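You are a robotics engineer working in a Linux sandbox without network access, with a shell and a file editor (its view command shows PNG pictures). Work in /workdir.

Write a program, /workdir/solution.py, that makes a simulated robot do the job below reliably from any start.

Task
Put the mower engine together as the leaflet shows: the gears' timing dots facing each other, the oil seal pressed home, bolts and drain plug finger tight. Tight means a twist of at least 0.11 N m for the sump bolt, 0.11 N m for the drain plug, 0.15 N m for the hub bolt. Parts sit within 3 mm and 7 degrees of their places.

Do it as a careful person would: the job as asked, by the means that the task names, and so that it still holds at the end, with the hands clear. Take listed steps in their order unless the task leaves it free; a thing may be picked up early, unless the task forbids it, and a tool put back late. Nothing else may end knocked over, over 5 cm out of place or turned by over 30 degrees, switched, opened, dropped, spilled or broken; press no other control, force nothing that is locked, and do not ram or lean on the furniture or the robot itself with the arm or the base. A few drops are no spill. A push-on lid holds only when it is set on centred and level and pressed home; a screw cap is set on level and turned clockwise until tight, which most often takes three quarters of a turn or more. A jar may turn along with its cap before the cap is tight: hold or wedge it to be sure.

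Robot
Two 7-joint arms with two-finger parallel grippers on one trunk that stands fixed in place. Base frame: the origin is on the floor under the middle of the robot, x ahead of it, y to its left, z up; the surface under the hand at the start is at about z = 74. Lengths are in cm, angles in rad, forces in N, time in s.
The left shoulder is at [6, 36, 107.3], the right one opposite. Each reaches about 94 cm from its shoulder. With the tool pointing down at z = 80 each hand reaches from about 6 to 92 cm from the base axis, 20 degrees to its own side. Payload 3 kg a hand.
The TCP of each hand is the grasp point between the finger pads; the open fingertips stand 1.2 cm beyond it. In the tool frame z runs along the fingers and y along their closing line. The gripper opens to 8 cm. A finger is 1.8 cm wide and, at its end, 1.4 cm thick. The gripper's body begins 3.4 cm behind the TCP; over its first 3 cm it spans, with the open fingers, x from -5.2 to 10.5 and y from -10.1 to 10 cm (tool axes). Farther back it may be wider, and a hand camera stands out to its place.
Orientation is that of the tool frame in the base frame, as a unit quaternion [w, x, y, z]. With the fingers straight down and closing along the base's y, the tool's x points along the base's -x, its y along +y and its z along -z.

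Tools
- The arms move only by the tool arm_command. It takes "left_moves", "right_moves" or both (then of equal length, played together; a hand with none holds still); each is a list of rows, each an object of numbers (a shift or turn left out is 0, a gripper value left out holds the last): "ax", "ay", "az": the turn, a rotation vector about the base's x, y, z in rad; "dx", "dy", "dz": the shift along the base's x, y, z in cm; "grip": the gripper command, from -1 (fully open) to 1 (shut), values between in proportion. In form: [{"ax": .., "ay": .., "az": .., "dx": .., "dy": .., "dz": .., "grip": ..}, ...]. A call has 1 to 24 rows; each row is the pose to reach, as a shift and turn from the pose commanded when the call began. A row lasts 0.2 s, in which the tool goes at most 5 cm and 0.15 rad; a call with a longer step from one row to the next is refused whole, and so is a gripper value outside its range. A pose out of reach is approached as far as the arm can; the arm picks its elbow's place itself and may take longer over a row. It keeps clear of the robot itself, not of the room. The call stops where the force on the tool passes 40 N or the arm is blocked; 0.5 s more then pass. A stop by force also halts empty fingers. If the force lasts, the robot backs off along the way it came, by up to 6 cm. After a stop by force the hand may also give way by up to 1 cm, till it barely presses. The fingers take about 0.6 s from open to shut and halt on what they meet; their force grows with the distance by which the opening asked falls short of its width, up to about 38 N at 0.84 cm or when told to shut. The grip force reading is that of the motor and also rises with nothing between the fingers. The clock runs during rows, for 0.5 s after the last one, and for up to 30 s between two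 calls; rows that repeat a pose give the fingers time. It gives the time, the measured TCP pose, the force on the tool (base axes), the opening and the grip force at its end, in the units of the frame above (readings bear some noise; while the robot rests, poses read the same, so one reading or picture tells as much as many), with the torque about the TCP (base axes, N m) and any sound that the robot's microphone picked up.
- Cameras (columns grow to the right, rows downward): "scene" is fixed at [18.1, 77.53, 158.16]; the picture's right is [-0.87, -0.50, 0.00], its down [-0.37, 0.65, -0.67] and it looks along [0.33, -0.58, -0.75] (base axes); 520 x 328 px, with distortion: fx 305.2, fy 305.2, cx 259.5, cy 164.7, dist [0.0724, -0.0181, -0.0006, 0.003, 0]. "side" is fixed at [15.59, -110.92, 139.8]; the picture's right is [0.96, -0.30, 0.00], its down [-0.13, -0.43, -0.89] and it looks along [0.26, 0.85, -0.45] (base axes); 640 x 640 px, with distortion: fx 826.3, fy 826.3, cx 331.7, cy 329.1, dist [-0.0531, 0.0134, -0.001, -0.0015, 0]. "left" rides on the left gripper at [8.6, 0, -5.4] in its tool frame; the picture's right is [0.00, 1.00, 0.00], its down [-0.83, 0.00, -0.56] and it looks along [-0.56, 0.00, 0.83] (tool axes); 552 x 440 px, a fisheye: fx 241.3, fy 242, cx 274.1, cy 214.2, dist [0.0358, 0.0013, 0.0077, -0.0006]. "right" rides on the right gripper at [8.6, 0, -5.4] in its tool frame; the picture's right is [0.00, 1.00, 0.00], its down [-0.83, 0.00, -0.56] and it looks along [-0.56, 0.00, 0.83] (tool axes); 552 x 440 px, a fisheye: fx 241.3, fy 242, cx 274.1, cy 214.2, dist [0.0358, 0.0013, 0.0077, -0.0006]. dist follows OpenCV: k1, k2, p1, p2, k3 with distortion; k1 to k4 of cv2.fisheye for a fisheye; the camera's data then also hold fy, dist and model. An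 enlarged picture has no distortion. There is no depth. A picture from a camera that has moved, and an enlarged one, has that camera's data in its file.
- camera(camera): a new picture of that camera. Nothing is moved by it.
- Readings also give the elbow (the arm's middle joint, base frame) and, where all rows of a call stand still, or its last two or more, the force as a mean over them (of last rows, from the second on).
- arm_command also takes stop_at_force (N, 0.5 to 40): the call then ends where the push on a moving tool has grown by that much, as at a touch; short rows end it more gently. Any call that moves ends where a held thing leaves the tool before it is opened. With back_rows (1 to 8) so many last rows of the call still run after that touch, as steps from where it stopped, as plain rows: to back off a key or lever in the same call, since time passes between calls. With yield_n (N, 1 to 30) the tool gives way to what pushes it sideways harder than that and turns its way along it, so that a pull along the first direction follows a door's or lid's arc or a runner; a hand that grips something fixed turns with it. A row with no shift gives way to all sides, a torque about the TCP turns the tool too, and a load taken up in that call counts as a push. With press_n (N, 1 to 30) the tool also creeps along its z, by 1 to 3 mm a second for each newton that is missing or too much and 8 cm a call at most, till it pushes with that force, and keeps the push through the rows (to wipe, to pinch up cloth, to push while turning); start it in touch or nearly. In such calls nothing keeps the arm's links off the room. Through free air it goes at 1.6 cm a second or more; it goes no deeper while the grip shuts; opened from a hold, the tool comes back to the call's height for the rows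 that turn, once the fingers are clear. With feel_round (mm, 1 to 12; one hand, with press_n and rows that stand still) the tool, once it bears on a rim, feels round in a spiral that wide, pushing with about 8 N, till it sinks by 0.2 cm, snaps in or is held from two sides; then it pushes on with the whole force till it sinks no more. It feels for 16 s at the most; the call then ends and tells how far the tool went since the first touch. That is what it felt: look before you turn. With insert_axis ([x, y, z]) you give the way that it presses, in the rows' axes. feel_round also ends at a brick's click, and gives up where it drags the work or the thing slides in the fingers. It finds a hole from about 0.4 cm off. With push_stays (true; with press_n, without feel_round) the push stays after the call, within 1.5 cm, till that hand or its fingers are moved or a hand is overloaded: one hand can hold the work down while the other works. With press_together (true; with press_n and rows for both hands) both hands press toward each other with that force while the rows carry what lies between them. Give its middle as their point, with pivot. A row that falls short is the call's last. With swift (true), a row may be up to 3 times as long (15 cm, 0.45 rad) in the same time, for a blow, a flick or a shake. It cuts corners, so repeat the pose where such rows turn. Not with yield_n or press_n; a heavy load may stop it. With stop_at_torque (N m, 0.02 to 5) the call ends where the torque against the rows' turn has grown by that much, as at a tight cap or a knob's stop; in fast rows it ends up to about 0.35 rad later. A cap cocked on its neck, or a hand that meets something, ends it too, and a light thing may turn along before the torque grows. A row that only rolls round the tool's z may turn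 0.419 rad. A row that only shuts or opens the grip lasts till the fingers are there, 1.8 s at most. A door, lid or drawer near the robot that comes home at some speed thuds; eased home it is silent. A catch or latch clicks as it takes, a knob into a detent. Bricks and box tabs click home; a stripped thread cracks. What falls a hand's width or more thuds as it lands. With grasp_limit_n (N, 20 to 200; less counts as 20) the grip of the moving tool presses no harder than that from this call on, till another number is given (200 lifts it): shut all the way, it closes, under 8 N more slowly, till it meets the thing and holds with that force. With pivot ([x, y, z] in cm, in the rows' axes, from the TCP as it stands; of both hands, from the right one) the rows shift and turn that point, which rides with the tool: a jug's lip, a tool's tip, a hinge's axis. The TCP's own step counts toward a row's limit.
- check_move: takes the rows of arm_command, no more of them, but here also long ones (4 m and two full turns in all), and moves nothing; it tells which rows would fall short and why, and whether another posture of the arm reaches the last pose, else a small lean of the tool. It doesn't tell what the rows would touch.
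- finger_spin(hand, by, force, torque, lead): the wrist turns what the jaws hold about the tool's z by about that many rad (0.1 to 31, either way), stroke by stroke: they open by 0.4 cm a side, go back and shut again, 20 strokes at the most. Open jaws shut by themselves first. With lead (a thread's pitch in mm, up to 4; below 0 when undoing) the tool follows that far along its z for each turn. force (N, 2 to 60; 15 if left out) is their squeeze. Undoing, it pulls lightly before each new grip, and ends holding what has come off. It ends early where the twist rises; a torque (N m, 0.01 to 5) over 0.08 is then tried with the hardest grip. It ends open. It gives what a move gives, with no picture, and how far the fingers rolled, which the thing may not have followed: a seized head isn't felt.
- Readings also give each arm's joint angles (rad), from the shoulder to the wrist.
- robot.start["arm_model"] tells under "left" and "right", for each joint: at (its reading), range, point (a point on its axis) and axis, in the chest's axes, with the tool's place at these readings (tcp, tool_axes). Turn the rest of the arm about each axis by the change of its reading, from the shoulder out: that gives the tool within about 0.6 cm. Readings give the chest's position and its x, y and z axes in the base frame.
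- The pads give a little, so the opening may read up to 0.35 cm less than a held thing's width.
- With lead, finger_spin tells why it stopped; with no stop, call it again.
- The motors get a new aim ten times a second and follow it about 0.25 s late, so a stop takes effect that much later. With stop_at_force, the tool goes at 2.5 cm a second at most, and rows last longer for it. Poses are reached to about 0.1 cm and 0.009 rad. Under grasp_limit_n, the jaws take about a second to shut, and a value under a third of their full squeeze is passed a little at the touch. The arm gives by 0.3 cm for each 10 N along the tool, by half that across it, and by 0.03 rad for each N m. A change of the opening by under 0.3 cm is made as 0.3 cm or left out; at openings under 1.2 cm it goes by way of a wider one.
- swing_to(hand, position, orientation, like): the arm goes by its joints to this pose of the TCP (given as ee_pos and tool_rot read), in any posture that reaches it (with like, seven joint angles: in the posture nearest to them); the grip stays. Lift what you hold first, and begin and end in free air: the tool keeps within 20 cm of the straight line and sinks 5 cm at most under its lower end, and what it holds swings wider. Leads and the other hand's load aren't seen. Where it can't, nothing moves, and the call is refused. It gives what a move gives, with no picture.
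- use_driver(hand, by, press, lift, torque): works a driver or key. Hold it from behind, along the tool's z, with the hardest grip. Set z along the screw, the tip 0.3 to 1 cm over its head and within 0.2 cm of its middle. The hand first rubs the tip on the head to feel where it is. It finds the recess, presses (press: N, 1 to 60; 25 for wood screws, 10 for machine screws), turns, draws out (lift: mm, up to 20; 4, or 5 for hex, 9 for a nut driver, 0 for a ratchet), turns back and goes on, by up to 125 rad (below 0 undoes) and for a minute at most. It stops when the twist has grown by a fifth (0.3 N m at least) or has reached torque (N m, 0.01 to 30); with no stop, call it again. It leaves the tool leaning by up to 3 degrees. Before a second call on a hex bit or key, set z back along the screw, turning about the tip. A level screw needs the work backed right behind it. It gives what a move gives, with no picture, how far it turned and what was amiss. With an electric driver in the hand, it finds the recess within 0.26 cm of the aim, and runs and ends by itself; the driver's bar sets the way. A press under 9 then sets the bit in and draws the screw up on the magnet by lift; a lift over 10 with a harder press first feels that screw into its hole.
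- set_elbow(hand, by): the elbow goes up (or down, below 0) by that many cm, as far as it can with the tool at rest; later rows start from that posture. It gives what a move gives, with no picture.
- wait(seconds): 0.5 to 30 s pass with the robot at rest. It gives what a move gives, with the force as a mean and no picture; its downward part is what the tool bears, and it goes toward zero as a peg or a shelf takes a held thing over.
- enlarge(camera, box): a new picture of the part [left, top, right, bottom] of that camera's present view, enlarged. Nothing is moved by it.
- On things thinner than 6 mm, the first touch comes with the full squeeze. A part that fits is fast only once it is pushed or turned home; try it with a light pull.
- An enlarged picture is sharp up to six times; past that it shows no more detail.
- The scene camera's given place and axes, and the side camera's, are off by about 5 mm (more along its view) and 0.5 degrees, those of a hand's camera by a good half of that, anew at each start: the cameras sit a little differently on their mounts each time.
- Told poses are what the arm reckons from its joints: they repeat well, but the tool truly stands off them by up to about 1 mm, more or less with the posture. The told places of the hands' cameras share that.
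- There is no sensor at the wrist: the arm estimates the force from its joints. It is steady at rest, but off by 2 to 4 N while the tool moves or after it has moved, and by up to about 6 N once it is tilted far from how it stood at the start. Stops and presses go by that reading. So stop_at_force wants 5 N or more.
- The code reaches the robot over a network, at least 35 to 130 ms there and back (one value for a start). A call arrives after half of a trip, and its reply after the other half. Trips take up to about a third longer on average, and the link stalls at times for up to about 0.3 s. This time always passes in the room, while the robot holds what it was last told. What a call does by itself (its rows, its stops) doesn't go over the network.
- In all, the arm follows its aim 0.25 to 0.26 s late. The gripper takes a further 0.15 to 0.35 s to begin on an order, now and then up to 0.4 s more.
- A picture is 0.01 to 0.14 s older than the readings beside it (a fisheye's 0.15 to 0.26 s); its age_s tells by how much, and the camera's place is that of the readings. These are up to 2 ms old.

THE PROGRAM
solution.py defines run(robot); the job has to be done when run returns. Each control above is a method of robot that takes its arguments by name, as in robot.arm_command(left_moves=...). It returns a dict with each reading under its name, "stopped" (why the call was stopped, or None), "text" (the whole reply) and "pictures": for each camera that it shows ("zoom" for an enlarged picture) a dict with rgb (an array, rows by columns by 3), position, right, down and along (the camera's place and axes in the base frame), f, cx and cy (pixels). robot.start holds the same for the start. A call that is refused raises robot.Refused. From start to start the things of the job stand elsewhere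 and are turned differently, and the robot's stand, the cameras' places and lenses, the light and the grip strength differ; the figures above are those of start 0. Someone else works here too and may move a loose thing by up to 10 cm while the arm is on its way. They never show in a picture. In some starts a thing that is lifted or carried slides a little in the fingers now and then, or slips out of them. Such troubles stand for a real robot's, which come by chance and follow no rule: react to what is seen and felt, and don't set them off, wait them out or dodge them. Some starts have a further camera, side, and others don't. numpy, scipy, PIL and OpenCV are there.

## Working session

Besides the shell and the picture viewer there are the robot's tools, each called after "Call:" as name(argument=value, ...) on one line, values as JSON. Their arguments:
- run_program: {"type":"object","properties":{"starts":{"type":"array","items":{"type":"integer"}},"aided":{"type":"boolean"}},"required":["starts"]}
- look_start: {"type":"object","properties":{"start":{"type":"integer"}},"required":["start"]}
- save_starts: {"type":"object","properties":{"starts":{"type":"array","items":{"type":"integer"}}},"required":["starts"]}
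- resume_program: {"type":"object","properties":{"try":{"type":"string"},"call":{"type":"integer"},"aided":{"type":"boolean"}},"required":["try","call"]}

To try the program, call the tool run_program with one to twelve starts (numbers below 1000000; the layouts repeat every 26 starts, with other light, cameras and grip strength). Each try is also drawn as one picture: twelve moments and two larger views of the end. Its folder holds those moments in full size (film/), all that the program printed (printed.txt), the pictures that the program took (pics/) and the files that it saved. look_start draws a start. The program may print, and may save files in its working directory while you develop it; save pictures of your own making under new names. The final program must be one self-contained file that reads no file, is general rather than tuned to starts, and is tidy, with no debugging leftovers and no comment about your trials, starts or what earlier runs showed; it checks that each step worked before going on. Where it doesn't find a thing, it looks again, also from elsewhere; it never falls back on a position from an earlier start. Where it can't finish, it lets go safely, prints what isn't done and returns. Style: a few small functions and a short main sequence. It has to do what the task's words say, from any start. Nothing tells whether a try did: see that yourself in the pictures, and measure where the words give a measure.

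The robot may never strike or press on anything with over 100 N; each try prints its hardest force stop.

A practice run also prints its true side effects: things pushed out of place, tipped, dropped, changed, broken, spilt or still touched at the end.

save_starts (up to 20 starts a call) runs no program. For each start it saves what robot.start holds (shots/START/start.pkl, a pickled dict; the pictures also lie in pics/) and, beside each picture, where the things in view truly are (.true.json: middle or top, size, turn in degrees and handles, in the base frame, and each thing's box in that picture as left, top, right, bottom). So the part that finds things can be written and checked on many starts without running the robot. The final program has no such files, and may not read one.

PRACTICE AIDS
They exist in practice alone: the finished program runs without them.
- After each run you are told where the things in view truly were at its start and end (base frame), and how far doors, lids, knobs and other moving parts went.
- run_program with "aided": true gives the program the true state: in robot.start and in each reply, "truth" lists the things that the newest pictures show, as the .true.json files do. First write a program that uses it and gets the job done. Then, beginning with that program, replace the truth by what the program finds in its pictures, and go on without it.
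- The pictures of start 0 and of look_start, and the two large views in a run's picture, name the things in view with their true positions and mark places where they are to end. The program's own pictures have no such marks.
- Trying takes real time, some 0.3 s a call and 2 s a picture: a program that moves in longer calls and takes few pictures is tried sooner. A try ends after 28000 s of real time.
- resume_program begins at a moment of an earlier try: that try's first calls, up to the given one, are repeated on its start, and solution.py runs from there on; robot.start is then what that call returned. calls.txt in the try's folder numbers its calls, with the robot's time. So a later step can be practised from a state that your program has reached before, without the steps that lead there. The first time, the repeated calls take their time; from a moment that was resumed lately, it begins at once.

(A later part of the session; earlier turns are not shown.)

```bash
cd /workdir; cat src/e_planning.py
```

```text
# ------------------------------------------------------------------------------------- planning

BENCH_LEVEL, CRUISE = 74, 34
Fit = collections.namedtuple('Fit', 'seats mouth tips width drop spins play', defaults=(24, .8))
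FITS = {  # where a part sits and first meets the engine; how it is gripped, and how far it may slide down by itself
    'crank gear': Fit([(0, 0, 7)], 18.15, 1.28, 3.1, 1.3, 1),
    'camshaft': Fit([(*CAM, 2.4)], 4.1, 6.2, 1.44, .3, 1),
    'strainer': Fit([(*STRAINER, 5.8)], 7.22, 1.9, 2, .3),
    'governor gear': Fit([(*GOVERNOR, 7)], 10, 1.3, 1.6, .6, 16),
    'washer': Fit([(0, 0, 9.2)], 18.15, .05, 3.8, 1),
    'spool': Fit([(*GOVERNOR, 9.05)], 10, .45, 1.3, .4),
    'dowel': Fit([(*at, 6.8) for at in DOWEL_HOLES], 8, 1.45, 1, .2),
    'gasket': Fit([(0, 0, 8)], 9.2, -.7, .87, .95, 1),
    'cover': Fit([(0, 0, 8.12)], 16.6, 3.5, 4.36, .3, 1),
    'sump bolt': Fit([(*at, 7.72) for at in BOLT_HOLES], 11.1, 4.58, 1.25, 2.5, 24, 1.2),
    'drain plug': Fit([(*DRAIN, 11.2)], 11.6, 1.62, 1.7, .2, 6),
    'seal': Fit([(0, 0, 13)], 18.15, .36, .55, 5),
    'pulley': Fit([(0, 0, 13.9)], 18.15, .6, 4.8, 1),
    'hub': Fit([(0, 0, 15.7)], 18.15, 1.9, 5.2, .3),
    'hub bolt': Fit([(0, 0, 17.6)], 18.9, 2.76, 1.6, .6),
}
THREADED, SOFT, FIXTURES = ('sump bolt', 'drain plug', 'hub bolt'), ('gasket', 'seal'), ('case', 'racks')
TILTS = (0, 15, -15, 30, -30, 40, -40, 50, -50, 58)
COVER_WEIGHT = (-1.6, 2.4, 0)
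Grasps = collections.namedtuple('Grasps', 'tools cost width opening ends', defaults=[None])
Plan = collections.namedtuple('Plan', 'cost hand grasp width opening fetch_joints seat seat_joints', defaults=[None])


class Thing:
    """A part, a fixture or an unknown obstacle, and where it is."""

    def __init__(self, kind, frame, model=None):
        self.kind, self.frame, self.model = kind, frame, model or MODELS[kind]
        self.seated = False

    @property
    def place(self):
        return self.frame[:3, 3]

    @property
    def middle(self):
        return carry(self.frame, self.model.height / 2 * Z)

    @property
    def foot(self):
        """The point under the middle that is as low as the thing reaches."""
        return np.r_[self.middle[:2], self.place[2] - self.model.tipped(tilt_of(self.frame))[2, 3]]

    @property
    def upright(self):
        return tilt_of(self.frame) < .1

    @property
    def lying(self):
        """Whether it is a bolt on its side."""
        return self.kind in THREADED and .6 < tilt_of(self.frame) < 2.4

    @property
    def round(self):
        return FITS[self.kind].spins == 24 and self.kind not in THREADED

    def rolls(self, frame):
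        """The frame with each turn that a hexagon head may have."""
        return frame @ spins(60)[range(-5, 5) if self.kind in THREADED else [0]]

    def blocks(self):
        """Upright prisms from the floor up that cover the thing."""
        lean = math.sin(tilt_of(self.frame))
        for prism in self.model.prisms:
            ends = carry(self.frame, [(x, y, z) for x, y, _ in prism.circles for z in (prism.low, prism.high)])
            radii = np.repeat(prism.circles[:, 2], 2) + .14 * (isinstance(prism, Gear) or self.kind == 'racks')
            circles = np.c_[ends[:, :2], radii][::1 if lean > .1 else 2]
            yield Prism(circles, 0, (ends[:, 2] + lean * radii).max(), None if lean > .1 else prism.wall)

    def corners(self, margin):
        """Points round the thing, to aim a picture at."""
        middles = carry(self.frame, [(x, y, z) for prism in self.model.prisms for x, y, _ in prism.circles
                                     for z in (prism.low, prism.high)])
        radii = np.array([r for prism in self.model.prisms for r in prism.circles[:, 2] for _ in range(2)])
        ways = np.r_[np.eye(3), -np.eye(3)] @ self.frame[:3, :3].T
        reach = radii[:, None] * [1, 1, 0, 1, 1, 0] + margin
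        return (middles[:, None] + reach[..., None] * ways).reshape(-1, 3)


@functools.cache
def hand_skin(opening):
    """Points on the hand, each with the room that it needs."""
    pads = Model(fingers(opening)).skin(.35)
    return np.r_[np.c_[pads, np.where(pads[:, 2] > -1, .03, .12)], np.c_[BODY_SKIN, np.full(len(BODY_SKIN), .3)]]


def sides(blocks, points, reach):
    """For each block near the points: the block, which points, and their level distance from it."""
    low, high = points.min(0) - reach, points.max(0) + reach
    for block in blocks:
        if block.high > low[2] and (abs(np.clip(block.middle, low[:2], high[:2]) - block.middle) < block.radius).all():
            near = np.flatnonzero(points[:, 2] < block.high + reach)
            near = near[(abs(points[near, :2] - block.middle) < block.radius + reach).all(1)]
            yield block, near, block.gap(points[near])


def crowding(blocks, points, room):
    """A cost for each set of points: it grows as they near the blocks, and is inf where one lacks its room."""
    count, size = points.shape[:2]
    points, cost = points.reshape(-1, 3), np.zeros(count)
    for block, near, side in sides(blocks, points, 2 + room.max()):
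        above, gaps = points[near, 2] - block.high, np.full(count, 9.)
        np.minimum.at(gaps, near // size, np.hypot(np.maximum(side, 0), np.maximum(above, 0)) - room[near % size])
        cost += np.where(gaps < 0, np.inf, np.exp(-abs(gaps) / .4))
    return cost


def hand_crowding(blocks, tools, opening, costs=0.):
    """Adds the crowding of the open hand to the costs of poses; a few of its points weed out most poses first."""
    skin, crowd = hand_skin(opening), np.where(np.isfinite(costs), np.zeros(len(tools)), np.inf)
    for points in (skin[::23], skin):
        free = np.isfinite(crowd)
        crowd[free] = crowding(blocks, spread(tools[free], points), points[:, 3]) if free.any() else 0
    return costs + crowd


def lift_needed(blocks, points, room):
    """How far each set of points has to rise for every point to have its room above the blocks."""
    count, size = points.shape[:2]
    points, lift = points.reshape(-1, 3), np.zeros(count)
    for block, near, side in sides(blocks, points, room.max()):
        need = room[near % size]
        np.maximum.at(lift, near // size, (side < need) * (block.high + need - points[near, 2]))
    return lift


def snagged(thing, tools, opening):
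    """Which poses the open hand can't come straight down to without touching a thing."""
    points, hit = spread(inv(thing.frame) @ tools, hand_skin(opening)), np.zeros(len(tools), bool)
    for lift in (0, .5, 1, 1.7, 2.6, 4):
        above = points + lift * thing.frame[2, :3]
        near = np.nonzero(abs(above).max(-1) < max(thing.model.radius, thing.model.height))
        hit[near[0][thing.model.distance(above[near]) < 0]] = True
    return hit


def spread(tools, points):
    return points[:, :3] @ tools[:, :3, :3].mT + tools[:, None, :3, 3]


def raised(frames, lifts):
    frames = frames.copy()
    frames[..., 2, 3] += lifts
    return frames


def spins(count):
    return np.array([flat(0, 0, 0, k * 2 * math.pi / count) for k in range(count)])


def upright_grasp(tips, tilt):
    """The tool over the z axis, leaning about its closing line, with its lowest corner at a height."""
    low, aside = 1.2 * math.cos(tilt) + .9 * abs(math.sin(tilt)), 1.2 * abs(math.sin(tilt)) - .9 * math.cos(tilt)
    return pose((math.copysign(max(aside, 0), tilt), 0, tips + low), turn(tilt * Y)) @ DOWN


def band_grips(model):
    """Frames on the band of a soft ring, away from any ears, with their y axis across it."""
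    rim, out = next(model.prisms[0].outlines(min(.8, 4 / model.radius)))
    middles = rim - out * model.prisms[0].wall / 2
    free = np.all([np.ones(len(rim)), *(ear.beside(middles) > .9 for ear in model.prisms[1:])], 0)
    return np.array([flat(*at, heading(way) + side * math.pi / 2)
                     for at, way in zip(middles[free], out[free]) for side in (-1, 1)])


@functools.cache
def top_grasps(kind):
    """Grasps of a part from its upper end."""
    fit, soft, own, families = FITS[kind], kind in SOFT, list(Thing(kind, np.eye(4)).blocks()), []
    sides = band_grips(MODELS[kind]) if soft else spins(12)[1::2] if kind in THREADED else spins(24)
    for short, tilt in itertools.product((0, .35)[:1 + (fit.tips < 0)], np.radians(TILTS[3 * soft:])):
        tools = sides @ upright_grasp(fit.tips + short, tilt)
        sag = .6 * abs(tools[:, :3, 1] @ np.cross(COVER_WEIGHT, Z)) * (kind == 'cover')
        costs = 2 * abs(tilt) + 4 * short + sag + hand_crowding(own, tools, fit.width + .9)
        families.append(Grasps(tools, costs, fit.width, fit.width + .9))
    return families


def lying_grasps(thing, floor):
    """Grasps of a bolt, by its shank or its head, that leave its tip free."""
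    shank, flange = thing.model.prisms[1:3]
    local = inv(flat(*thing.place[:2], floor + .08, heading(thing.frame[:3, 2]))) @ thing.frame
    crest, face = carry(local, (0, 0, flange.low))[0] - flange.radius * local[2, 2], carry(local, (0, 0, flange.high))
    for lean in np.radians([50, 40, 30, 15, 0]):
        grasps = upright_grasp(0, lean) @ spins(2)
        corner = carry(grasps[0], (-.9, 0, 1.2))[0]
        if shank.high > 4:
            x = crest - .2 - corner - (2 * flange.radius - .2) * math.tan(lean)
            yield Grasps(inv(local) @ flat(x, 0) @ grasps, 2 * abs(lean - .4), 2 * shank.radius, 2 * shank.radius + .9)
        if lean:
            x, z = face[0] + .1 + 1.8 * math.cos(lean) - corner, max(0, face[2] - 1.8 * math.sin(lean))
            width = FITS[thing.kind].width
            yield Grasps(inv(local) @ flat(x, 0, z) @ grasps, 1.5 + 2 * abs(lean - .6), width, width + .9)


def pinched(tools, points, margin):
    """Which of the points lie between the pads, grown by a margin, and their span along the closing line."""
    x, y, z = np.moveaxis(spread(inv(tools), points), -1, 0)
    between = (abs(x) < .9 + margin) & (z < 1.2 + margin)
    return between, np.where(between, y, 9).min(1), np.where(between, y, -9).max(1)


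def rough_grasps(thing, floor, chance, square, count=1200):
    """Random grasps across and along a thing, however it rests; only square ones are sure to hold it as it is."""
    along, skew, lean, roll, offset, lift = chance.uniform(-1, 1, (6, count, 1))
    side, length, tilted = np.arange(count)[:, None] % 6, thing.model.height, math.sin(tilt_of(thing.frame)) > .1
    yaw, free, thin = math.pi * (side + skew), tilted and not square, tilted and thing.middle[2] < floor + 1.2
    endwise, lean = (side < 2) & free, 1.15 * np.cbrt(lean) if square else .95 * lean
    skew, roll = free * np.where(endwise, .15, .8) * skew ** 3, free * np.where(endwise, .15, .45) * roll ** 3
    yaw = heading(thing.frame[:3, 2]) + skew + math.pi * (side + endwise / 2) if tilted else yaw
    tools = np.tile(np.eye(4), (count, 1, 1))
    tools[:, :3, :3] = axes = turn(yaw * Z) @ turn(roll * X) @ turn(lean * Y) @ DOWN[:3, :3]
    tools[:, :3, 3] = carry(thing.frame, (.5 + .55 * along) * length * Z)
    tools[:, :3, 3] += .9 * offset * axes[..., 0] - (.6 + .4 * square * lift) * axes[..., 2]
    lowest = floor + .08 + abs(axes[:, 2]) @ (.9, 2.4, 1.2)
    tools[:, 2, 3] = lowest + .5 * lift[:, 0] ** 4 if thin else np.maximum(lowest, tools[:, 2, 3])
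    skin = carry(thing.frame, thing.model.skin(max(.25, thing.model.radius / 10)))
    (_, low, high), (_, firm_low, firm_high) = pinched(tools, skin, .12), pinched(tools, skin, -.12)
    tools[:, :3, 3] += axes[..., 1] * ((low + high) / 2)[:, None]
    held = length * pinched(tools, carry(thing.frame, np.linspace(0, length, 50)[:, None] * Z), -.05)[0].mean(1)
    costs = (3 * abs(np.sin(2 * skew)) + abs(lean) + 3 * abs(roll) + abs(along) + endwise)[:, 0] + 1.5 / (held + .05)
    firm = (held > min(.25, length / 4)) & (firm_high - firm_low > high - low - .1 - .5 * abs(skew[:, 0]))
    firm &= (skin @ axes[..., 2].T).min(0) - (tools[:, :3, 3] * axes[..., 2]).sum(1) > -3.1
    openings = np.ceil((high - low + .45 + .3 * square) / .25) * .25
    for opening in np.unique(openings[firm & (openings < 8)]):
        some = firm & (openings == opening)
        yield Grasps(inv(thing.frame) @ tools[some], costs[some], None, opening)


def put_down(thing, grasps, tilt):
    """The grasps, with the thing's frames over the origin of a floor: as it is, or at a tilt with the hand on top."""
    frames = np.array([shifted(thing.frame, -thing.foot) if tilt is None else
                       thing.model.tipped(tilt) @ flat(0, 0, 0, -heading(tool[:3, 2])) for tool in grasps.tools])
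    skin = hand_skin(grasps.opening)
    lifts = np.maximum(0, (skin[:, 3] + .03 - spread(frames @ grasps.tools, skin)[..., 2]).max(1))
    return grasps._replace(cost=grasps.cost + np.where(lifts < .4, 3 * lifts, np.inf), ends=raised(frames, lifts))


def righting_tilts(thing):
    """Tilts to let a tumbled thing go at, so that it comes to rest nearer to upright; the best first."""
    model, now = thing.model, tilt_of(thing.frame)
    ends = {tilt: max(model.settled(tilt - .2), model.settled(tilt + .2)) for tilt in (*model.rests, *LEANS[::25])}
    tilts = [tilt for tilt, end in ends.items() if end < now - .1 and abs(tilt - end) < .9 and now - tilt < 1.8]
    return sorted(tilts, key=lambda tilt: (ends[tilt], abs(tilt - ends[tilt])))[:7]


def rough_pushes(thing, floor, chance, opening, side, count=1500):
    """Random poses with one fingertip beside a thing; their ends are shifted by a level push into it."""
    yaw, lean, roll, course, gap, lift = chance.uniform(-1, 1, (6, count, 1))
    tools, ways = np.tile(np.eye(4), (count, 1, 1)), turn(math.pi * course * Z)[..., 0]
    tools[:, :3, :3] = turn(math.pi * yaw * Z) @ turn(.6 * roll ** 3 * X) @ turn(lean * Y) @ DOWN[:3, :3]
    finger = spread(tools, Model(fingers(opening)[3 * side:][:1]).skin(.35))
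    lowest = finger[..., 2].min(1, keepdims=True)
    tips = np.c_[np.average(finger[..., :2], 1, (finger[..., 2:] < lowest[:, None] + .5) * np.ones(2)), lowest]
    skin = carry(thing.frame, thing.model.skin(.5))
    spots = chance.choice(skin, count)
    spots[:, 2] = floor + .12 + lift[:, 0] ** 4 * np.maximum(0, spots[:, 2] - floor - .4)
    tools[:, :3, 3] = spots - tips - (1.7 + .8 * gap) * ways
    askew = abs(np.cross(ways, spots - skin.mean(0))[:, 2]) / max(thing.model.radius, thing.model.height / 2)
    ends = pose() + np.zeros((count, 1, 1))
    ends[:, :3, 3] = (4.2 + .8 * gap) * ways
    return Grasps(inv(thing.frame) @ tools, 5 * askew + abs(lean[:, 0]) + abs(roll[:, 0]), None, opening, ends @ thing.frame)


class Scene:
    """What is known of the bench, and the hands that work on it."""

    def __init__(self, hands):
        self.hands, self.things, self.level = hands, [], BENCH_LEVEL
        self.bench = self.case = self.bare = self.task = self.trail = None
        self.just_seen, self.setbacks, self.chance = False, 0, np.random.default_rng(0)

    def place_engine(self, bench):
        self.bench, self.level, self.case, self.trail = bench, bench[2, 3], Thing('case', bench, CASE), bench[:3, 3]
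        self.things = [self.case, Thing('racks', bench, RACKS)]

    def loose(self, *kinds):
        return [thing for thing in self.things if thing.kind in (kinds or FITS) and not thing.seated]

    def seats(self, kind):
        """The seats for a kind of part that are still empty."""
        seats = [self.bench @ flat(*at) for at in FITS[kind].seats]
        return [seat for seat in seats if not any(
            thing.kind == kind and thing.seated and norm((thing.frame - seat)[:2, 3]) < 1 for thing in self.things)]

    def whim(self, size=None):
        """Random costs that grow with the setbacks, so that a failed way isn't just tried again."""
        return self.setbacks * self.chance.random(size)

    def blocks(self, but=None):
        top = box(-200, 200, -200, 200, 0, self.level)
        return [top, *(block for thing in self.things if thing is not but for block in thing.blocks())]

    def screens(self, but=None):
        return [(thing.model, thing.frame) for thing in self.things if thing is not but]

    def floor(self, feet):
        """The height of the fixed thing that a loose one stands on, given its foot."""
        fixed = [block for thing in self.things if thing.seated or thing.kind in FIXTURES for block in thing.blocks()]
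        return np.max([np.where((block.gap(feet) < .3) & (block.high < feet[..., 2] + .75), block.high, self.level)
                       for block in fixed], 0)

    def perch(self, hand, tools):
        """The poses at cruising height above these; far ones are drawn in a little."""
        tools, out = raised(tools, self.level + CRUISE - tools[..., 2, 3]), tools[..., :2, 3] - hand.arm.shoulder[:2]
        tools[..., :2, 3] -= unit(out) * np.clip(norm(out, axis=-1, keepdims=True) - 74, 0, 5)
        return tools

    def reach(self, hand, tools, costs, blocks):
        """Adds the arm's strain to the costs of tool poses; gives the postures at cruising height too."""
        costs, joints, open_ones = costs.copy(), np.zeros((len(tools), 7)), np.flatnonzero(np.isfinite(costs))
        if len(open_ones):
            tools = tools[open_ones]
            low, strain = hand.arm.postures(tools)
            halfway, between = hand.arm.solve(raised(tools, self.level + 14 - tools[:, 2, 3]), low, 12)
            joints[open_ones], above = hand.arm.solve(self.perch(hand, tools), halfway, 20)
            crowd = crowding([hand.arm.other_shoulder, *blocks], hand.arm.balls(low), FOREARM[:, 2])
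            costs[open_ones] += strain + (between + above) / 2 + crowd
        return costs, joints

    def releases(self, tools, fit, width, blocks):
        """The lowest tool poses above these that leave room for the fingers, shut and open; and their costs."""
        skin = np.r_[hand_skin(round(width - .1, 2)), hand_skin(fit.width + fit.play)]
        lifts = lift_needed(blocks, spread(tools, skin), skin[:, 3] + .1)
        tools = raised(tools, lifts)
        cost = hand_crowding(blocks, tools, fit.width + fit.play, np.where(lifts > fit.drop, np.inf, .3 * lifts))
        return tools, cost + 3 * np.maximum(0, -tools[:, 2, 0] - .3)

    def fetches(self, thing, families):
        """For each hand and each family of grasps: what they cost, and the postures above them."""
        blocks = self.blocks(thing)
        screens = [block for block in blocks if 0 < block.distance(thing.middle) < 9 and block.high > thing.middle[2] + 2]
        for grasps in families:
            tools = thing.frame @ grasps.tools
            crowd = hand_crowding(blocks, tools, grasps.opening, grasps.cost)
            eyes = spread(raised(tools, 3.5), np.array([CAMERA_PLACE]))[:, 0]
            crowd += 2 * np.any([block.hides(eyes, thing.middle) for block in screens], 0)
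            some = np.argsort(crowd)[:min(200, np.isfinite(crowd).sum())]
            crowd[np.setdiff1d(range(len(crowd)), some[~snagged(thing, tools[some], grasps.opening)][:80])] = np.inf
            for hand in self.hands:
                yield hand, grasps, *self.reach(hand, tools, crowd + self.whim() + self.whim(len(tools)), blocks)

    def plan(self, thing, seat):
        """The best way for one hand to bring a thing to a seat, or None."""
        fit, blocks, best = FITS[thing.kind], self.blocks(thing), Plan(np.inf, *[None] * 7)
        families = lying_grasps(thing, self.floor(thing.foot)) if thing.lying else top_grasps(thing.kind)
        for hand, grasps, fetch, joints in self.fetches(thing, families):
            if fetch.min() < best.cost:
                count = len(fetch) if fit.spins == 1 else 2 if thing.lying else 1
                some = np.repeat([k for k in fetch.argsort()[:count] if fetch[k] < best.cost], fit.spins)
                tools = seat @ np.tile(spins(fit.spins), (len(some) // fit.spins, 1, 1)) @ grasps.tools[some]
                tools, cost = self.releases(tools, fit, grasps.width, blocks)
                cost, end_joints = self.reach(hand, tools, cost + fetch[some], blocks)
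                k = cost.argmin()
                if cost[k] < best.cost:
                    grasp = grasps.tools[some[k]]
                    best = Plan(cost[k], hand, grasp, *grasps[2:4], joints[some[k]], tools[k] @ inv(grasp), end_joints[k])
        return best if best.hand else None

    def plan_upright(self, tips, opening, sweep=0):
        """The best hand, pose and posture with the fingertips at a point and room to turn clockwise by sweep."""
        tools, blocks = pose(tips + 1.2 * Z) @ spins(36) @ DOWN, self.blocks()
        crowd, options = hand_crowding(blocks, tools, opening), []
        windows = (np.arange(36)[:, None] - np.arange(-1, math.ceil(sweep / rad(10)) + 1)) % 36
        for hand in self.hands:
            costs, joints = self.reach(hand, tools, crowd, blocks)
            jumps = abs(np.diff(joints[windows], axis=1)).max((1, 2)) > .6
            costs = np.where(jumps, np.inf, costs[windows].max(1) + costs[windows].mean(1))
            k = costs.argmin()
            options.append((costs[k] + .3 * (abs(hand.tool[1, 3]) > 55), hand, tools[k], joints[k]))
        cost, *way = min(options, key=lambda option: option[0])
        if cost == np.inf:
            raise Trouble('no hand gets there')
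        return way

    def plan_turning(self, tips, opening):
        """As plan_upright, with the widest stroke that there is room for."""
        for sweep in np.radians([120, 100, 80, 60, 40]):
            with contextlib.suppress(Trouble):
                return *self.plan_upright(tips, opening, sweep - rad(10)), sweep
        raise Trouble('no hand has room to turn')

    def room(self, thing, spots):
        """How far the spots are from all other things; low ones count as farther off."""
        return np.min([block.beside(spots) + 4 * (block.high < self.level + 4) for block in self.blocks(thing)[1:]], 0)

    def clearings(self, thing):
        """Spots of bare bench top, the roomiest and handiest first."""
        spots, chosen = self.bare, []
        worth = 2 * np.minimum(self.room(thing, spots), thing.model.radius + 11) - .08 * norm(spots - thing.place, axis=1)
        worth -= .15 * abs(spots[:, 0] - 52) + .1 * abs(spots[:, 1])
        for spot in spots[np.argsort(-worth)]:
            if len(chosen) < 5 and all(norm(spot - other) > 9 for other in chosen):
                chosen.append(spot)
        return chosen

    def draw(self, thing, deal, rounds):
        """Plans for the best few of the grasps that deal gives at random; hard places get more rounds."""
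        plans = []
        for patience in range(rounds):
            plans += [Plan(costs[k], hand, grasps.tools[k], *grasps[2:4], joints[k], grasps.ends[k])
                      for hand, grasps, costs, joints in self.fetches(thing, deal())
                      for k in [costs.argmin()] if costs[k] < np.inf]
            if any(plan.cost < 3.5 + patience / 4 + self.setbacks for plan in plans):
                break
        return sorted(plans, key=lambda plan: plan.cost)[:3]

    def holds(self, thing, tilt=None):
        """Ways to take hold of a thing and to put it down again: as it is, or at a tilt."""
        def deal():
            families = top_grasps(thing.kind) if big else rough_grasps(thing, floor, self.chance, tilt is not None)
            return (put_down(thing, grasps, tilt) for grasps in families)

        big, floor = thing.model.radius > 5, self.floor(thing.foot)
        return self.draw(thing, deal, 1 if big else 20 if tilt is None else 6)

    def plan_shift(self, thing, tilt=None):
        """A way to set a thing down on bare bench top, at a tilt or so that it can go to its seat from there."""
        start, blocks = thing.frame, self.blocks(thing)
        for plan, spot in itertools.product(self.holds(thing, tilt), self.clearings(thing)):
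            frames = pose(spot) @ spins(12) @ plan.seat
            tools = frames @ plan.grasp
            costs, ends = self.reach(plan.hand, tools, hand_crowding(blocks, tools, plan.opening + .5), blocks)
            for k in np.argsort(costs + abs(ends - plan.fetch_joints).max(1) / 4)[:min(3, np.isfinite(costs).sum())]:
                thing.frame = frames[k]
                onward, thing.frame = tilt is not None or self.plan(thing, self.seats(thing.kind)[0]), start
                if onward:
                    return plan._replace(seat=frames[k], seat_joints=ends[k])
        return None

    def plan_nudge(self, thing):
        """A way to push a thing a little towards more room or easier reach with one fingertip, or None."""
        def worth(spots):
            far = np.min([norm((spots - hand.arm.shoulder)[:, :2], axis=1) for hand in self.hands], 0)
            off = norm(spots[:, None, :2] - self.bare[::3, :2], axis=-1).min(1)
            return np.minimum(self.room(thing, spots), 10) - np.maximum(0, far - 72) - np.maximum(0, off - 5)

        def deal():
            for opening, side in ((0, 0), (7.5, 0), (7.5, 1)):
                pushes = rough_pushes(thing, self.floor(thing.foot), self.chance, opening, side)
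                ways = (pushes.ends - thing.frame)[:, :3, 3]
                costs = pushes.cost + 3 - worth(thing.middle + 3 * unit(ways)) + worth(thing.middle[None])
                costs[costs > np.median(costs)] = np.inf
                for share in (1, .66, .33):
                    costs[lift_needed(blocks, core + 3.3 * share * unit(ways)[:, None], np.zeros(len(core))) > .25] = np.inf
                    costs = hand_crowding(blocks, (thing.frame + share * (pushes.ends - thing.frame)) @ pushes.tools, opening, costs)
                yield pushes._replace(cost=costs)

        blocks, core = self.blocks(thing), self.chance.choice(carry(thing.frame, thing.model.skin(.5)), 40)
        core += .25 * unit(thing.middle - core)
        return next(iter(self.draw(thing, deal, 10)), None)
```

```bash
cd /workdir; cat src/g_survey.py; cat src/b_models.py
```

```text
# --------------------------------------------------------------------------------------- survey

def station(scene, hands, eye, points, tilts=(0, 15), height=CRUISE):
    """Bring a camera to about above eye, facing the points; returns the hand that got there most easily."""
    options, blocks = [], scene.blocks()
    for hand in hands:
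        ways = grid(tilts, range(0, 360, 30), (0, 7, 14))
        back = unit(hand.arm.shoulder[:2] + (45, 0) - eye[:2])
        tools = np.array([pose(axes=turn(rad(yaw) * Z) @ turn(rad(tilt) * Y)) @ DOWN for tilt, yaw, _ in ways])
        tools[:, :2, 3] = eye[:2] + ways[:, 2:] * back - (tools @ hand.camera)[:, :2, 3]
        tools[:, 2, 3] = scene.level + height
        framed = np.array([hand.framed(hand.view_from(tool).pixels(points)).mean() for tool in tools])
        costs = hand_crowding(blocks, raised(tools, -3), 8, 10 * (1 - framed) + ways[:, 2] / 4)
        costs, joints = scene.reach(hand, tools, costs, blocks)
        costs += .3 * abs(joints - hand.reading('joint angles')).max(1)
        k = costs.argmin()
        options.append((costs[k] + .8 * (abs(hand.tool[1, 3]) > 55), hand, tools[k], joints[k]))
    cost, hand, tool, joints = min(options, key=lambda option: option[0])
    if cost == np.inf:
        raise Trouble('no hand can look there')
    fly(scene, hand, tool, joints)
    if height < CRUISE or hand.opening < 7.5:
        hand.move(tool, grip=8)
    return hand


def vantage(scene, hands, eye, points, *ways):
    return station(scene, hands, eye, points, *ways).look(points)


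def peek(scene, thing, shun=None):
    """Station a hand for a slanting view of a thing, from a side where little hides it and far from shun."""
    eyes, points = ring(thing.middle + 26 * Z, 13), thing.corners(0)[::3] + .1 * Z
    hidden = [np.any([model.hides(carry(inv(frame), points), carry(inv(frame), eye))
                      for model, frame in scene.screens(thing)], 0).mean() for eye in eyes]
    costs = 10 * np.array(hidden) + norm(eyes[:, :2] - (45, 0), axis=1) / 20 + scene.whim(len(eyes)) / 2
    costs += 0 if shun is None else np.maximum(0, 20 - norm((eyes - shun)[:, :2], axis=1)) / 2
    return station(scene, scene.hands, eyes[costs.argmin()], thing.corners(2.5), (0, 15, -15), 27)


def ring(middle, radius):
    return middle + radius * spins(12)[:, :3, 0]


def spot_case(views):
    """The bench frame, roughly: the crankcase stands on the largest patch of yellow."""
    xs, ys = np.arange(20, 100, .5), np.arange(-55, 55, .5)
    spots, yellow = grid(xs, ys, [BENCH_LEVEL]), 0
    for view in views:
        red, green, blue = view.sample(view.pixels(spots).reshape(len(xs), -1, 2)).reshape(-1, 3).T
        yellow += (green - blue > np.maximum(.27 * green, 2.5 * abs(red - green))) & view.sees(spots)
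    mass = cv2.GaussianBlur(cv2.blur(np.minimum(yellow, 1).astype('f4').reshape(len(xs), -1), (44, 39)), (0, 0), 6)
    frames = [flat(*spots[mass.argmax()], yaw) @ flat(*-PLATE.middle) for yaw in np.linspace(-.3, .3, 11)]
    frame = likeliest(CASE, views, frames, grid(*[np.linspace(-9, 9, 55)] * 2, (-1, 0, 1)), .33, pull=.005)
    return refine(CASE, views, frame, (.5, .5, .5, 0, 0, .03), .5)


def find_case(scene):
    views = [hand.look() for hand in scene.hands]
    for y in (0, -25, 25, None):
        frame, share = spot_case(views)
        if share > .45:
            return frame
        if y is not None:
            views = [station(scene, scene.hands, np.array([45, y]), ring(np.array([55, y, BENCH_LEVEL]), 20)).look()]
    raise Trouble('the engine is not in sight')


def fit_mount(views, bench):
    """The bench frame from pictures of the crankcase from several sides; corrects the views' mount."""
    shifts, rows, seen = grid(*[np.linspace(-1.8, 1.8, 25)] * 2, np.linspace(-1.5, 1.5, 5)), [.3 * np.eye(6)[3:]], [0 * Z]
    for view in views:
        frame = likeliest(CASE, [view], [bench], shifts, .2, pull=.01)
        frame, share = refine(CASE, [view], frame, (.3, .3, .5, 0, 0, .02), .3)
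        rows.append(3 * share ** 2 * np.c_[np.eye(3), -view.told[:3, :3]])
        seen.append(3 * share ** 2 * (frame - bench)[:3, 3])
    shift, mount = np.linalg.lstsq(np.concatenate(rows), np.concatenate(seen))[0].reshape(2, 3)
    for view in views:
        view.set_mount(view.mount + np.r_[mount, 0, 0, 0])
    frame, share = refine(CASE, views, shifted(bench, shift), (.5, .5, .5, 0, 0, .02, .3, .3, .5, .008, .008, .008), .3)
    if share < .5:
        raise Trouble('the engine does not show clearly')
    return frame


def pad_offset(view, tool, opening):
    """How far from their true place the camera sees the dark faces of the finger pads."""
    pads = Model([box(side * (opening / 2 + .066), side * (opening / 2 + 1.005), -.5, 1, 0, .75, seen='top')
                  for side in (-1, 1)], .05)
    frame = tool @ pose(axes=np.c_[Y, Z, X])
    near = likeliest(pads, [view], [frame], grid(*[np.linspace(-.4, .4, 17)] * 3), .05, pull=.1)
    seen, share = refine(pads, [view], near, (.2, .2, .2), .12)
    return (seen - frame)[:3, 3] * (share > .6)


def calibrate(scene):
    """Correct the cameras' mounts by the crankcase and the fingers; gives the bench frame and the pictures."""
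    frames, pictures, middle = [], [], carry(scene.bench, ENGINE_MIDDLE)
    for hand in scene.hands:
        views = [vantage(scene, [hand], middle + aside, ring(middle, 11), [tilt], 27)
                 for aside, tilt in (((-17, 0, 0), -10), ((0, 13, 0), 0), ((-2, 0, 0), 35), ((0, -13, 0), 0))]
        frame, whole = fit_mount(views, scene.bench), hand.look()
        for _ in range(5):
            offset = pad_offset(View(whole.lens, views[0].mount), hand.tool, hand.opening)
            views[0].mount[:3] -= offset @ whole.told[:3, :3]
            frame = refine(CASE, views, frame, (.2, .2, .2, 0, 0, .005, 0, 0, 0, .005, .005, .005), .2)[0]
        hand.mount = views[0].mount
        frames.append(frame)
        pictures += views
    return flat(*np.mean(frames, 0)[:3, 3], heading(np.mean(frames, 0)[:3, 0])), pictures


def overview(scene):
    """Pictures of the whole work area; after setbacks from other places, and close round the engine too."""
    spots = [(x, y, 0) for y, xs in ((-33, (-4, 16)), (-8, (16, -4)), (16, (-4, 16)), (41, (16, -4))) for x in xs]
    eyes = np.array(spots) * (1.6, 1.2, 0) - (7.6, 0, 0) + np.clip(3 * (scene.whim((8, 3)) - scene.whim((8, 3))), -7, 7)
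    ways = [(eye, ring(spot, 20), (0, 15), CRUISE) for eye, spot in zip(carry(scene.bench, eyes), carry(scene.bench, spots))]
    if scene.setbacks:
        middle = carry(scene.bench, ENGINE_MIDDLE)
        ways[4:4] = [(eye, ring(middle - 4 * Z, 12), (0, 15), 27) for eye in ring(middle, 10)[scene.setbacks % 3::3]]
    views = []
    for way in ways:
        with contextlib.suppress(Trouble):
            views.append(vantage(scene, scene.hands, *way))
    return views


# --------------------------------------------------------------------------------------- models
# The bench frame has its origin on the bench top under the crankshaft; the cylinder points along x.

BOLT_HOLES = [(-8.03, -4.90), (4.50, 8.965), (4.29, -4.81), (-6.30, 7.866)]
DOWEL_HOLES = [(-1.924, -6.307), (-.872, 11.05)]
CAM, GOVERNOR, STRAINER, DRAIN = (0, 5.4), (-5.01, 4.04), (-5.39, -2.40), (-2.98, 5.79)
ENGINE_MIDDLE = (-1, 2, 8)


def wall(grown=0.):
    return [(*at, radius + grown) for at, radius in
            (((0, 0), 5.79), (CAM, 5.08), (GOVERNOR, 3.18), (STRAINER, 2.98))]


def ears(holes, radius, high, bore):
    return [disc(radius, 0, high, bore, at, seen='top') for at in holes]


PLATE = box(-10.18, 8.37, -8.38, 12.77, 0, .6, seen='')
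CRANK = [disc(1.25, 7, 13.9, seen='side'), disc(1.1, 13.9, 18., seen='side'), disc(.96, 18., 18.15, .61, seen='top')]
CASE = Model([Prism(wall(), 0, 8, .78, seen='top'), *ears(BOLT_HOLES, .985, 8, .435), *ears(DOWEL_HOLES, .985, 8, .53),
              *CRANK, PLATE, disc(4, 0, 6.25, seen=''), disc(1.5, 0, 7, seen=''),
              disc(1.44, 0, 7.22, 1.17, STRAINER, seen='top'), disc(.8, 0, 7, at=GOVERNOR, seen=''),
              disc(.35, 7, 10, at=GOVERNOR, seen='side'),
              box(5.6, 8.5, -3, 3, 0, 7, seen=''), box(8.3, 12.15, -3.9, 3.9, 0, 7.6, seen=''),
              *(disc(.55, 0, 1.1, at=(x, y), seen='') for x in (-9.48, 7.67) for y in (-7.68, 12.07))], .25)
RACKS = Model([box(-7.7, -4.2, -39.2, -19.4, 0, 4.75), box(-15.2, -11.7, -35.4, -27.3, 0, 1.35),
               box(-1.15, 2.2, -16.15, -12.45, 0, 3.), box(7, 10.6, 29.4, 33, 0, 2.1),
               box(4.8, 5.9, -36.8, -16.8, 0, 1.2), box(11.1, 12.2, -36.8, -16.8, 0, 1.2),
               box(5.9, 11.1, -27.6, -26, 0, .4), disc(1.7, 0, 1.4, at=(-13.5, -21.3)),
               disc(1.2, 0, 2.2, at=(-13.5, -21.3))], .4)


def flange_bolt(tip, radius, length, flange, head, top):
    return Model([disc(tip, 0, .24, seen='bottom'), disc(radius, .24, length, seen='side bottom'),
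                  disc(flange, length, length + .18, seen='top bottom'),
                  hexagon(head, length + .18, top, seen='top')], .08)


MODELS = {
    'crank gear': Model([Gear(18, rad(10), [(1.577, .164), (1.8, .134), (1.98, .06)], 0, 1.2),
                         disc(1.554, 1.2, 2.19, 1.267, seen='top side')]),
    'camshaft': Model([disc(.55, 0, .15, seen=''), disc(.7, .15, 1.6, seen='bottom'), disc(1.3, 1.6, 4.7, seen=''),
                       Gear(36, rad(5), [(3.33, .174), (3.6, .132), (3.767, .048)], 4.7, 5.8),
                       disc(.72, 5.8, 7.85, seen='top side'), disc(.525, 7.85, 8, seen='top')], .1),
    'strainer': Model([disc(.92, 0, .08, seen=''), disc(1, .08, 2.92), disc(.92, 2.92, 3, seen='top')], .1),
    'governor gear': Model([Gear(16, 0, [(1.377, .152), (1.6, .119), (1.773, .057)], 0, 1.17),
                            disc(.796, 1.17, 2.05, .374)], .1),
    'washer': Model([disc(1.9, 0, .3, 1.28)]),
    'spool': Model([disc(1, 0, .23), disc(.65, .23, 1.31), disc(.55, 1.31, 1.41, seen='top')], .1),
    'dowel': Model([disc(.35, 0, .15, seen=''), disc(.5, .15, 2.25), disc(.35, 2.25, 2.4, seen='top')], .08),
    'gasket': Model([Prism(wall(.04), 0, .12, .87, seen='top'), *ears(BOLT_HOLES, 1.02, .12, .43),
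                     *ears(DOWEL_HOLES, 1.02, .12, .5)], .25),
    'cover': Model([Prism(wall(-.4), 0, 2.96, seen='top'), Prism(wall(), 0, 1.06, seen=''),
                    *ears(BOLT_HOLES, .985, 2.96, .453), *ears(DOWEL_HOLES, .985, 1.06, .537),
                    disc(2.18, 2.96, 5.28, 1.77, seen='top side'), disc(1.9, 2.96, 4.65, 1.27, seen='top'),
                    disc(1.08, 2.96, 3.46, .65, DRAIN, seen='top')], .2),
    'sump bolt': flange_bolt(.26, .385, 4.2, .84, 1.25, 5.19),
    'drain plug': Model([disc(.6, 0, 1.2, seen='side bottom'), disc(1.14, 1.2, 1.37, seen='top bottom'),
                         hexagon(1.68, 1.37, 2.15, seen='top')], .1),
    'seal': Model([disc(1.69, 0, .76, 1.275)]),
    'pulley': Model([disc(2.4, 0, .15, 1.125, seen='bottom'), disc(1.6, .15, 1.65, 1.125, seen=''),
                     disc(2.4, 1.65, 1.8, 1.125, seen='top')]),
    'hub': Model([disc(1.6, 0, 2.45, 1.125, seen='bottom side'), disc(2.6, 2.45, 3.12, .53),
                  disc(2.52, 3.12, 3.2, .62, seen='top')]),
    'hub bolt': flange_bolt(.33, .47, 2.38, 1.1, 1.62, 3.38),
}

HAND_BODY = [box(-2.1, 2.1, -10.1, 10.1, -5, -3.4), box(-2.6, 2.6, -10.1, 10.1, -7, -5),
             box(-3.15, 3.15, -10.1, 10.1, -10.5, -7), box(-5.25, -2, -1.7, 1.7, -8.2, -4.4)]
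HAND_REAR = [box(8.3, 10.9, -1.3, 1.3, -6, -4.8), box(7.5, 10.9, -1.3, 1.3, -8.4, -6), box(3, 7.5, -.8, .8, -9.8, -7.),
             disc(4.4, -16, -10.5), box(-3, 3, -8.5, -2, -14.5, -10.7)]
BODY_SKIN = Model(HAND_BODY + HAND_REAR).skin(.9)


def fingers(opening):
    steps = ((0, 1.4, -.6, 1.2), (.3, 2.1, -1.5, -.6), (.8, 2.7, -3.4, -1.5))
    return [box(-.9, .9, side * (opening / 2 + inner), side * (opening / 2 + outer), low, high)
            for side in (-1, 1) for inner, outer, low, high in steps]
```

View /workdir/runs/047_start17/film.png

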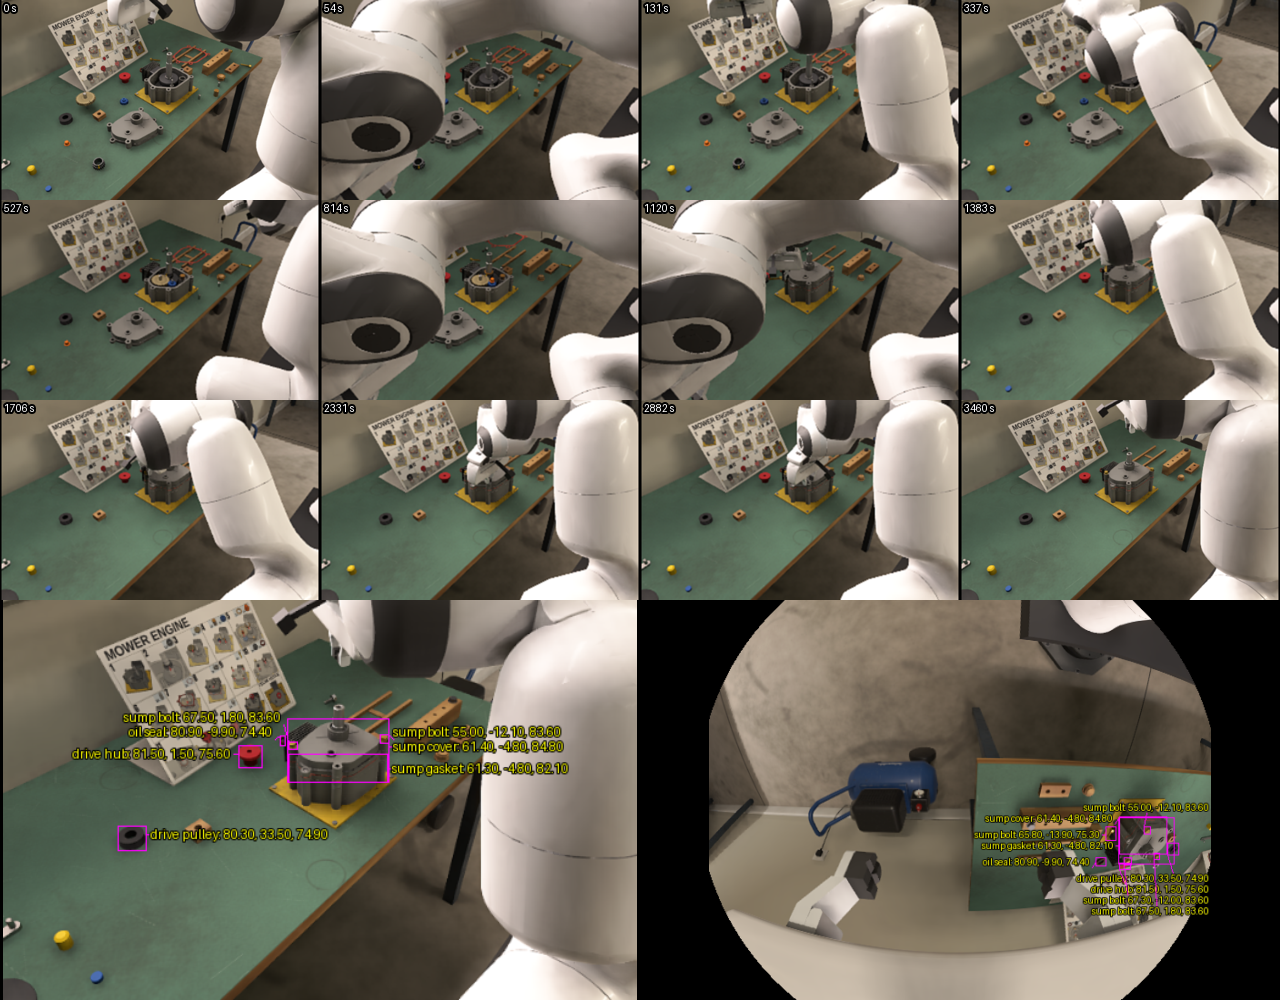

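```bash
cd /workdir; cat dev/dry.py; cat dev/t_stock.py | head -40; grep -E '^(LEADS|CONFIRM|STOCK)' runs/047_start17/log.txt | cut -c1-700 | head -20
```

```text
"""offline dry run of the planning: actions teleport"""
from lib import *
def first_stocks():
    runs={}
    for p in sorted(glob.glob('/workdir/runs/0*_start*')):
        m=re.match(r'(\d+)_start(\d+)$',p.split('/')[-1])
        if m and int(m[1])>=34 and glob.glob(p+'/state_*') and os.path.exists(p+'/start.pkl'):
            n=min(int(q[-8:-4]) for q in glob.glob(p+'/state_*'))
            if n<140 and state(p.split('/')[-1],n)['extra'].get('after')=='stock': runs[int(m[2])]=(p.split('/')[-1],n)
    return runs
def seat_it(scene,t,seat):
    t.frame,t.seated=seat,True
    if t.kind in THREADED: t.frame=raised(t.frame,THREADS[t.kind].home+scene.level-t.place[2])
def upto(run,n,stop):
    scene=offline(run,n)
    for kind in FITS:
        if kind==stop: break
        for t,seat in zip(scene.loose(kind),scene.seats(kind)): seat_it(scene,t,seat)
    return scene
def settle(scene,t,frame):
    t.frame=frame; m=t.middle; tilt=t.model.settled(tilt_of(frame)) if t.model.radius<5 else 0
    if abs(tilt-tilt_of(frame))>.05:
        t.frame=flat(0,0,scene.floor(t.foot),heading(frame[:3,2]))@t.model.tipped(tilt); t.frame=shifted(t.frame,(m-t.middle)*(1,1,0))
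def dry(scene,kind,things=None,most=8):
    out=[]
    for _ in range(most):
        ts,seats=things or scene.loose(kind),scene.seats(kind)
        if not ts: return out+['MISSING'],False
        options=[(plan,t) for t in ts for seat in seats if (plan:=scene.plan(t,seat))]
        if options:
            plan,t=min(options,key=lambda o:o[0].cost)
            if plan.cost>6: out.append(f'cost {plan.cost:.1f}')
            seat_it(scene,t,min(seats,key=lambda seat:norm((seat-plan.seat)[:3,3]))); return out,True
        for t,plan,action in ways_out(scene,ts):
            if plan: break
        else: return out+[f'NONE {rel(scene,ts[0].frame)[:3,3].round(1)}'],False
        if action is nudge:
            w=unit((plan.seat-t.frame)[:3,3]); out.append(f'nudge {plan.cost:.1f} {w[:2].round(1)} o{plan.opening}'); f=shifted(t.frame,3.2*w); t.frame=f; settle(scene,t,raised(f,scene.floor(t.foot)-t.foot[2]))
        else:
            out.append(f'{"shift" if t.kind==kind else "shift "+t.kind} {plan.cost:.1f} {np.degrees(tilt_of(t.frame)):.0f}>{np.degrees(tilt_of(plan.seat)):.0f}'); settle(scene,t,plan.seat)
    return out+['ENDLESS'],False
if __name__=='__main__':
    runs=first_stocks()
    for s in [int(a) for a in sys.argv[1].split(',')]:
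        if s not in runs: continue
        scene=offline(*runs[s]); res=[]; t0=time.time()
        for kind in FITS:
            while scene.seats(kind):
                out,ok=dry(scene,kind)
                if out: res.append(f'{kind}: '+', '.join(out))
                if not ok:
                    t=(scene.loose(kind) or [None])[0]
                    if t is None: t=Thing(kind,scene.seats(kind)[0]); scene.things.append(t)
                    seat_it(scene,t,scene.seats(kind)[0])
        print(s,res,f'{time.time()-t0:.0f}s',flush=True)
"""offline: first stock from the logged pictures, compared with the logged stock"""
from dry import *
import lib
runs=first_stocks()
for s in [int(a) for a in sys.argv[1].split(',')]:
    if s not in runs: continue
    run,n=runs[s]; old=offline(run,n); scene=offline(run,n); V=run_views(run); vs=[v for c,v in V.items() if c<=n and 'model' not in v.lens]
    for v in vs: v.set_mount(old.hands[v.hand=='right'].mount)
    scene.things=scene.things[:2]; lib.overview=lambda sc:vs[:16]; asked=[]
    Survey.confirm=lambda sv,t,tint:asked.append(f'{t.kind}@{rel(scene,t.frame)[:2,3].round()}') or any(norm(o.middle-t.middle)<1 for o in old.loose(t.kind))
    t0=time.time(); take_stock(scene)
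    diff=[f'{t.kind}@{rel(scene,t.frame)[:3,3].round(1)}' for t in scene.loose() if not any(norm(o.middle-t.middle)<.4 for o in old.loose(t.kind))]
    print(s,run,len(scene.loose()),len(old.loose()),'diff',diff,'asked',asked,f'{time.time()-t0:.0f}s',flush=True)
CONFIRM camshaft@[16.4, 31.1, 4.1] True halo 0.07
CONFIRM pulley@[17.2, 40.7, 0.9] True halo 0.03
CONFIRM crank gear@[-8.3, 45.6, 1.1] True halo 0.03
CONFIRM seal@[17.9, -2.6, 0.5] True halo 0.00
CONFIRM strainer@[-18.1, -9.7, 1.5] True halo 0.03
CONFIRM spool@[7.1, 47.2, 0.7] True halo 0.01
CONFIRM sump bolt@[-17.1, -38.0, 0.7]/84L True halo 0.04
CONFIRM sump bolt@[-3.4, -44.5, 0.7]/84L True halo 0.04
CONFIRM sump bolt@[19.2, -12.8, 0.7]/84L True halo 0.04
CONFIRM sump bolt@[7.9, -6.2, 1.3]/83L False halo 0.04
CONFIRM hub bolt@[21.5, -23.1, 0.9]/74L True halo 0.03
CONFIRM dowel@[-14.0, -3.3, 1.3] True halo 0.02
CONFIRM dowel@[-15.7, -16.1, 1.2] True halo 0.02
STOCK ['leaflet@[26.0, 4.5, 13.0]', 'gasket@[9.7, -29.0, 1.1]', 'cover@[-5.5, 25.0, 2.5]', 'camshaft@[16.4, 31.1, 4.1]', 'hub@[18.4, 8.5, 1.8]', 'pulley@[17.2, 40.7, 0.9]', 'crank gear@[-8.3, 45.6, 1.1]', 'washer@[-13.6, -21.4, 1.6]', 'governor gear@[8.1, 19.0, 1.1]', 'seal@[17.9, -2.6, 0.5]', 'drain plug@[-6.1, -37.4, 4.6]', 'strainer@[-18.1, -9.7, 1.5]', 'spool@[7.1, 47.2, 0.7]', 'sump bolt@[-17.1, -38.0, 0.7]/84', 'sump bolt@[-3.4, -44.5, 0.7]/84', 'sump bolt@[19.2, -12.8, 0.7]/84', 'hub bolt@[21.5, -23.1, 0.9]/74', 'dowel@[-14.0, -3.3, 1.3]', 'dowel@[-15.7, -16.1, 1.2]'] 3
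LEADS sump bolt trail [-6.3  7.9  7.7] [[-6, 8, 9], [3, -5, 13], [6, 61, 2]]
STOCK ['leaflet@[26.0, 4.5, 13.0]', 'hub@[18.5, 8.5, 1.8]', 'pulley@[17.3, 40.7, 0.8]', 'seal@[17.8, -2.8, 0.4]', 'drain plug@[-6.0, -37.3, 4.6]', 'hub bolt@[21.5, -22.9, 0.9]/74', 'sump bolt@[-6.3, 7.9, 10.3]'] 3
CONFIRM seal@[17.9, -2.6, 0.5] True halo 0.00
CONFIRM hub bolt@[21.4, -23.1, 0.9]/74L True halo 0.03
STOCK ['leaflet@[26.0, 4.5, 13.0]', 'hub@[18.5, 8.5, 1.7]', 'pulley@[17.3, 40.8, 0.9]', 'seal@[17.9, -2.6, 0.5]', 'drain plug@[-5.9, -37.3, 4.6]', 'hub bolt@[21.4, -23.1, 0.9]/74'] 3
STOCK ['leaflet@[26.0, 4.5, 13.0]', 'hub@[18.6, 8.7, 1.5]', 'pulley@[17.2, 40.8, 0.7]', 'seal@[18.0, -2.9, 0.5]', 'drain plug@[-5.9, -37.3, 4.6]', 'hub bolt@[21.4, -22.9, 0.8]/74'] 4
```

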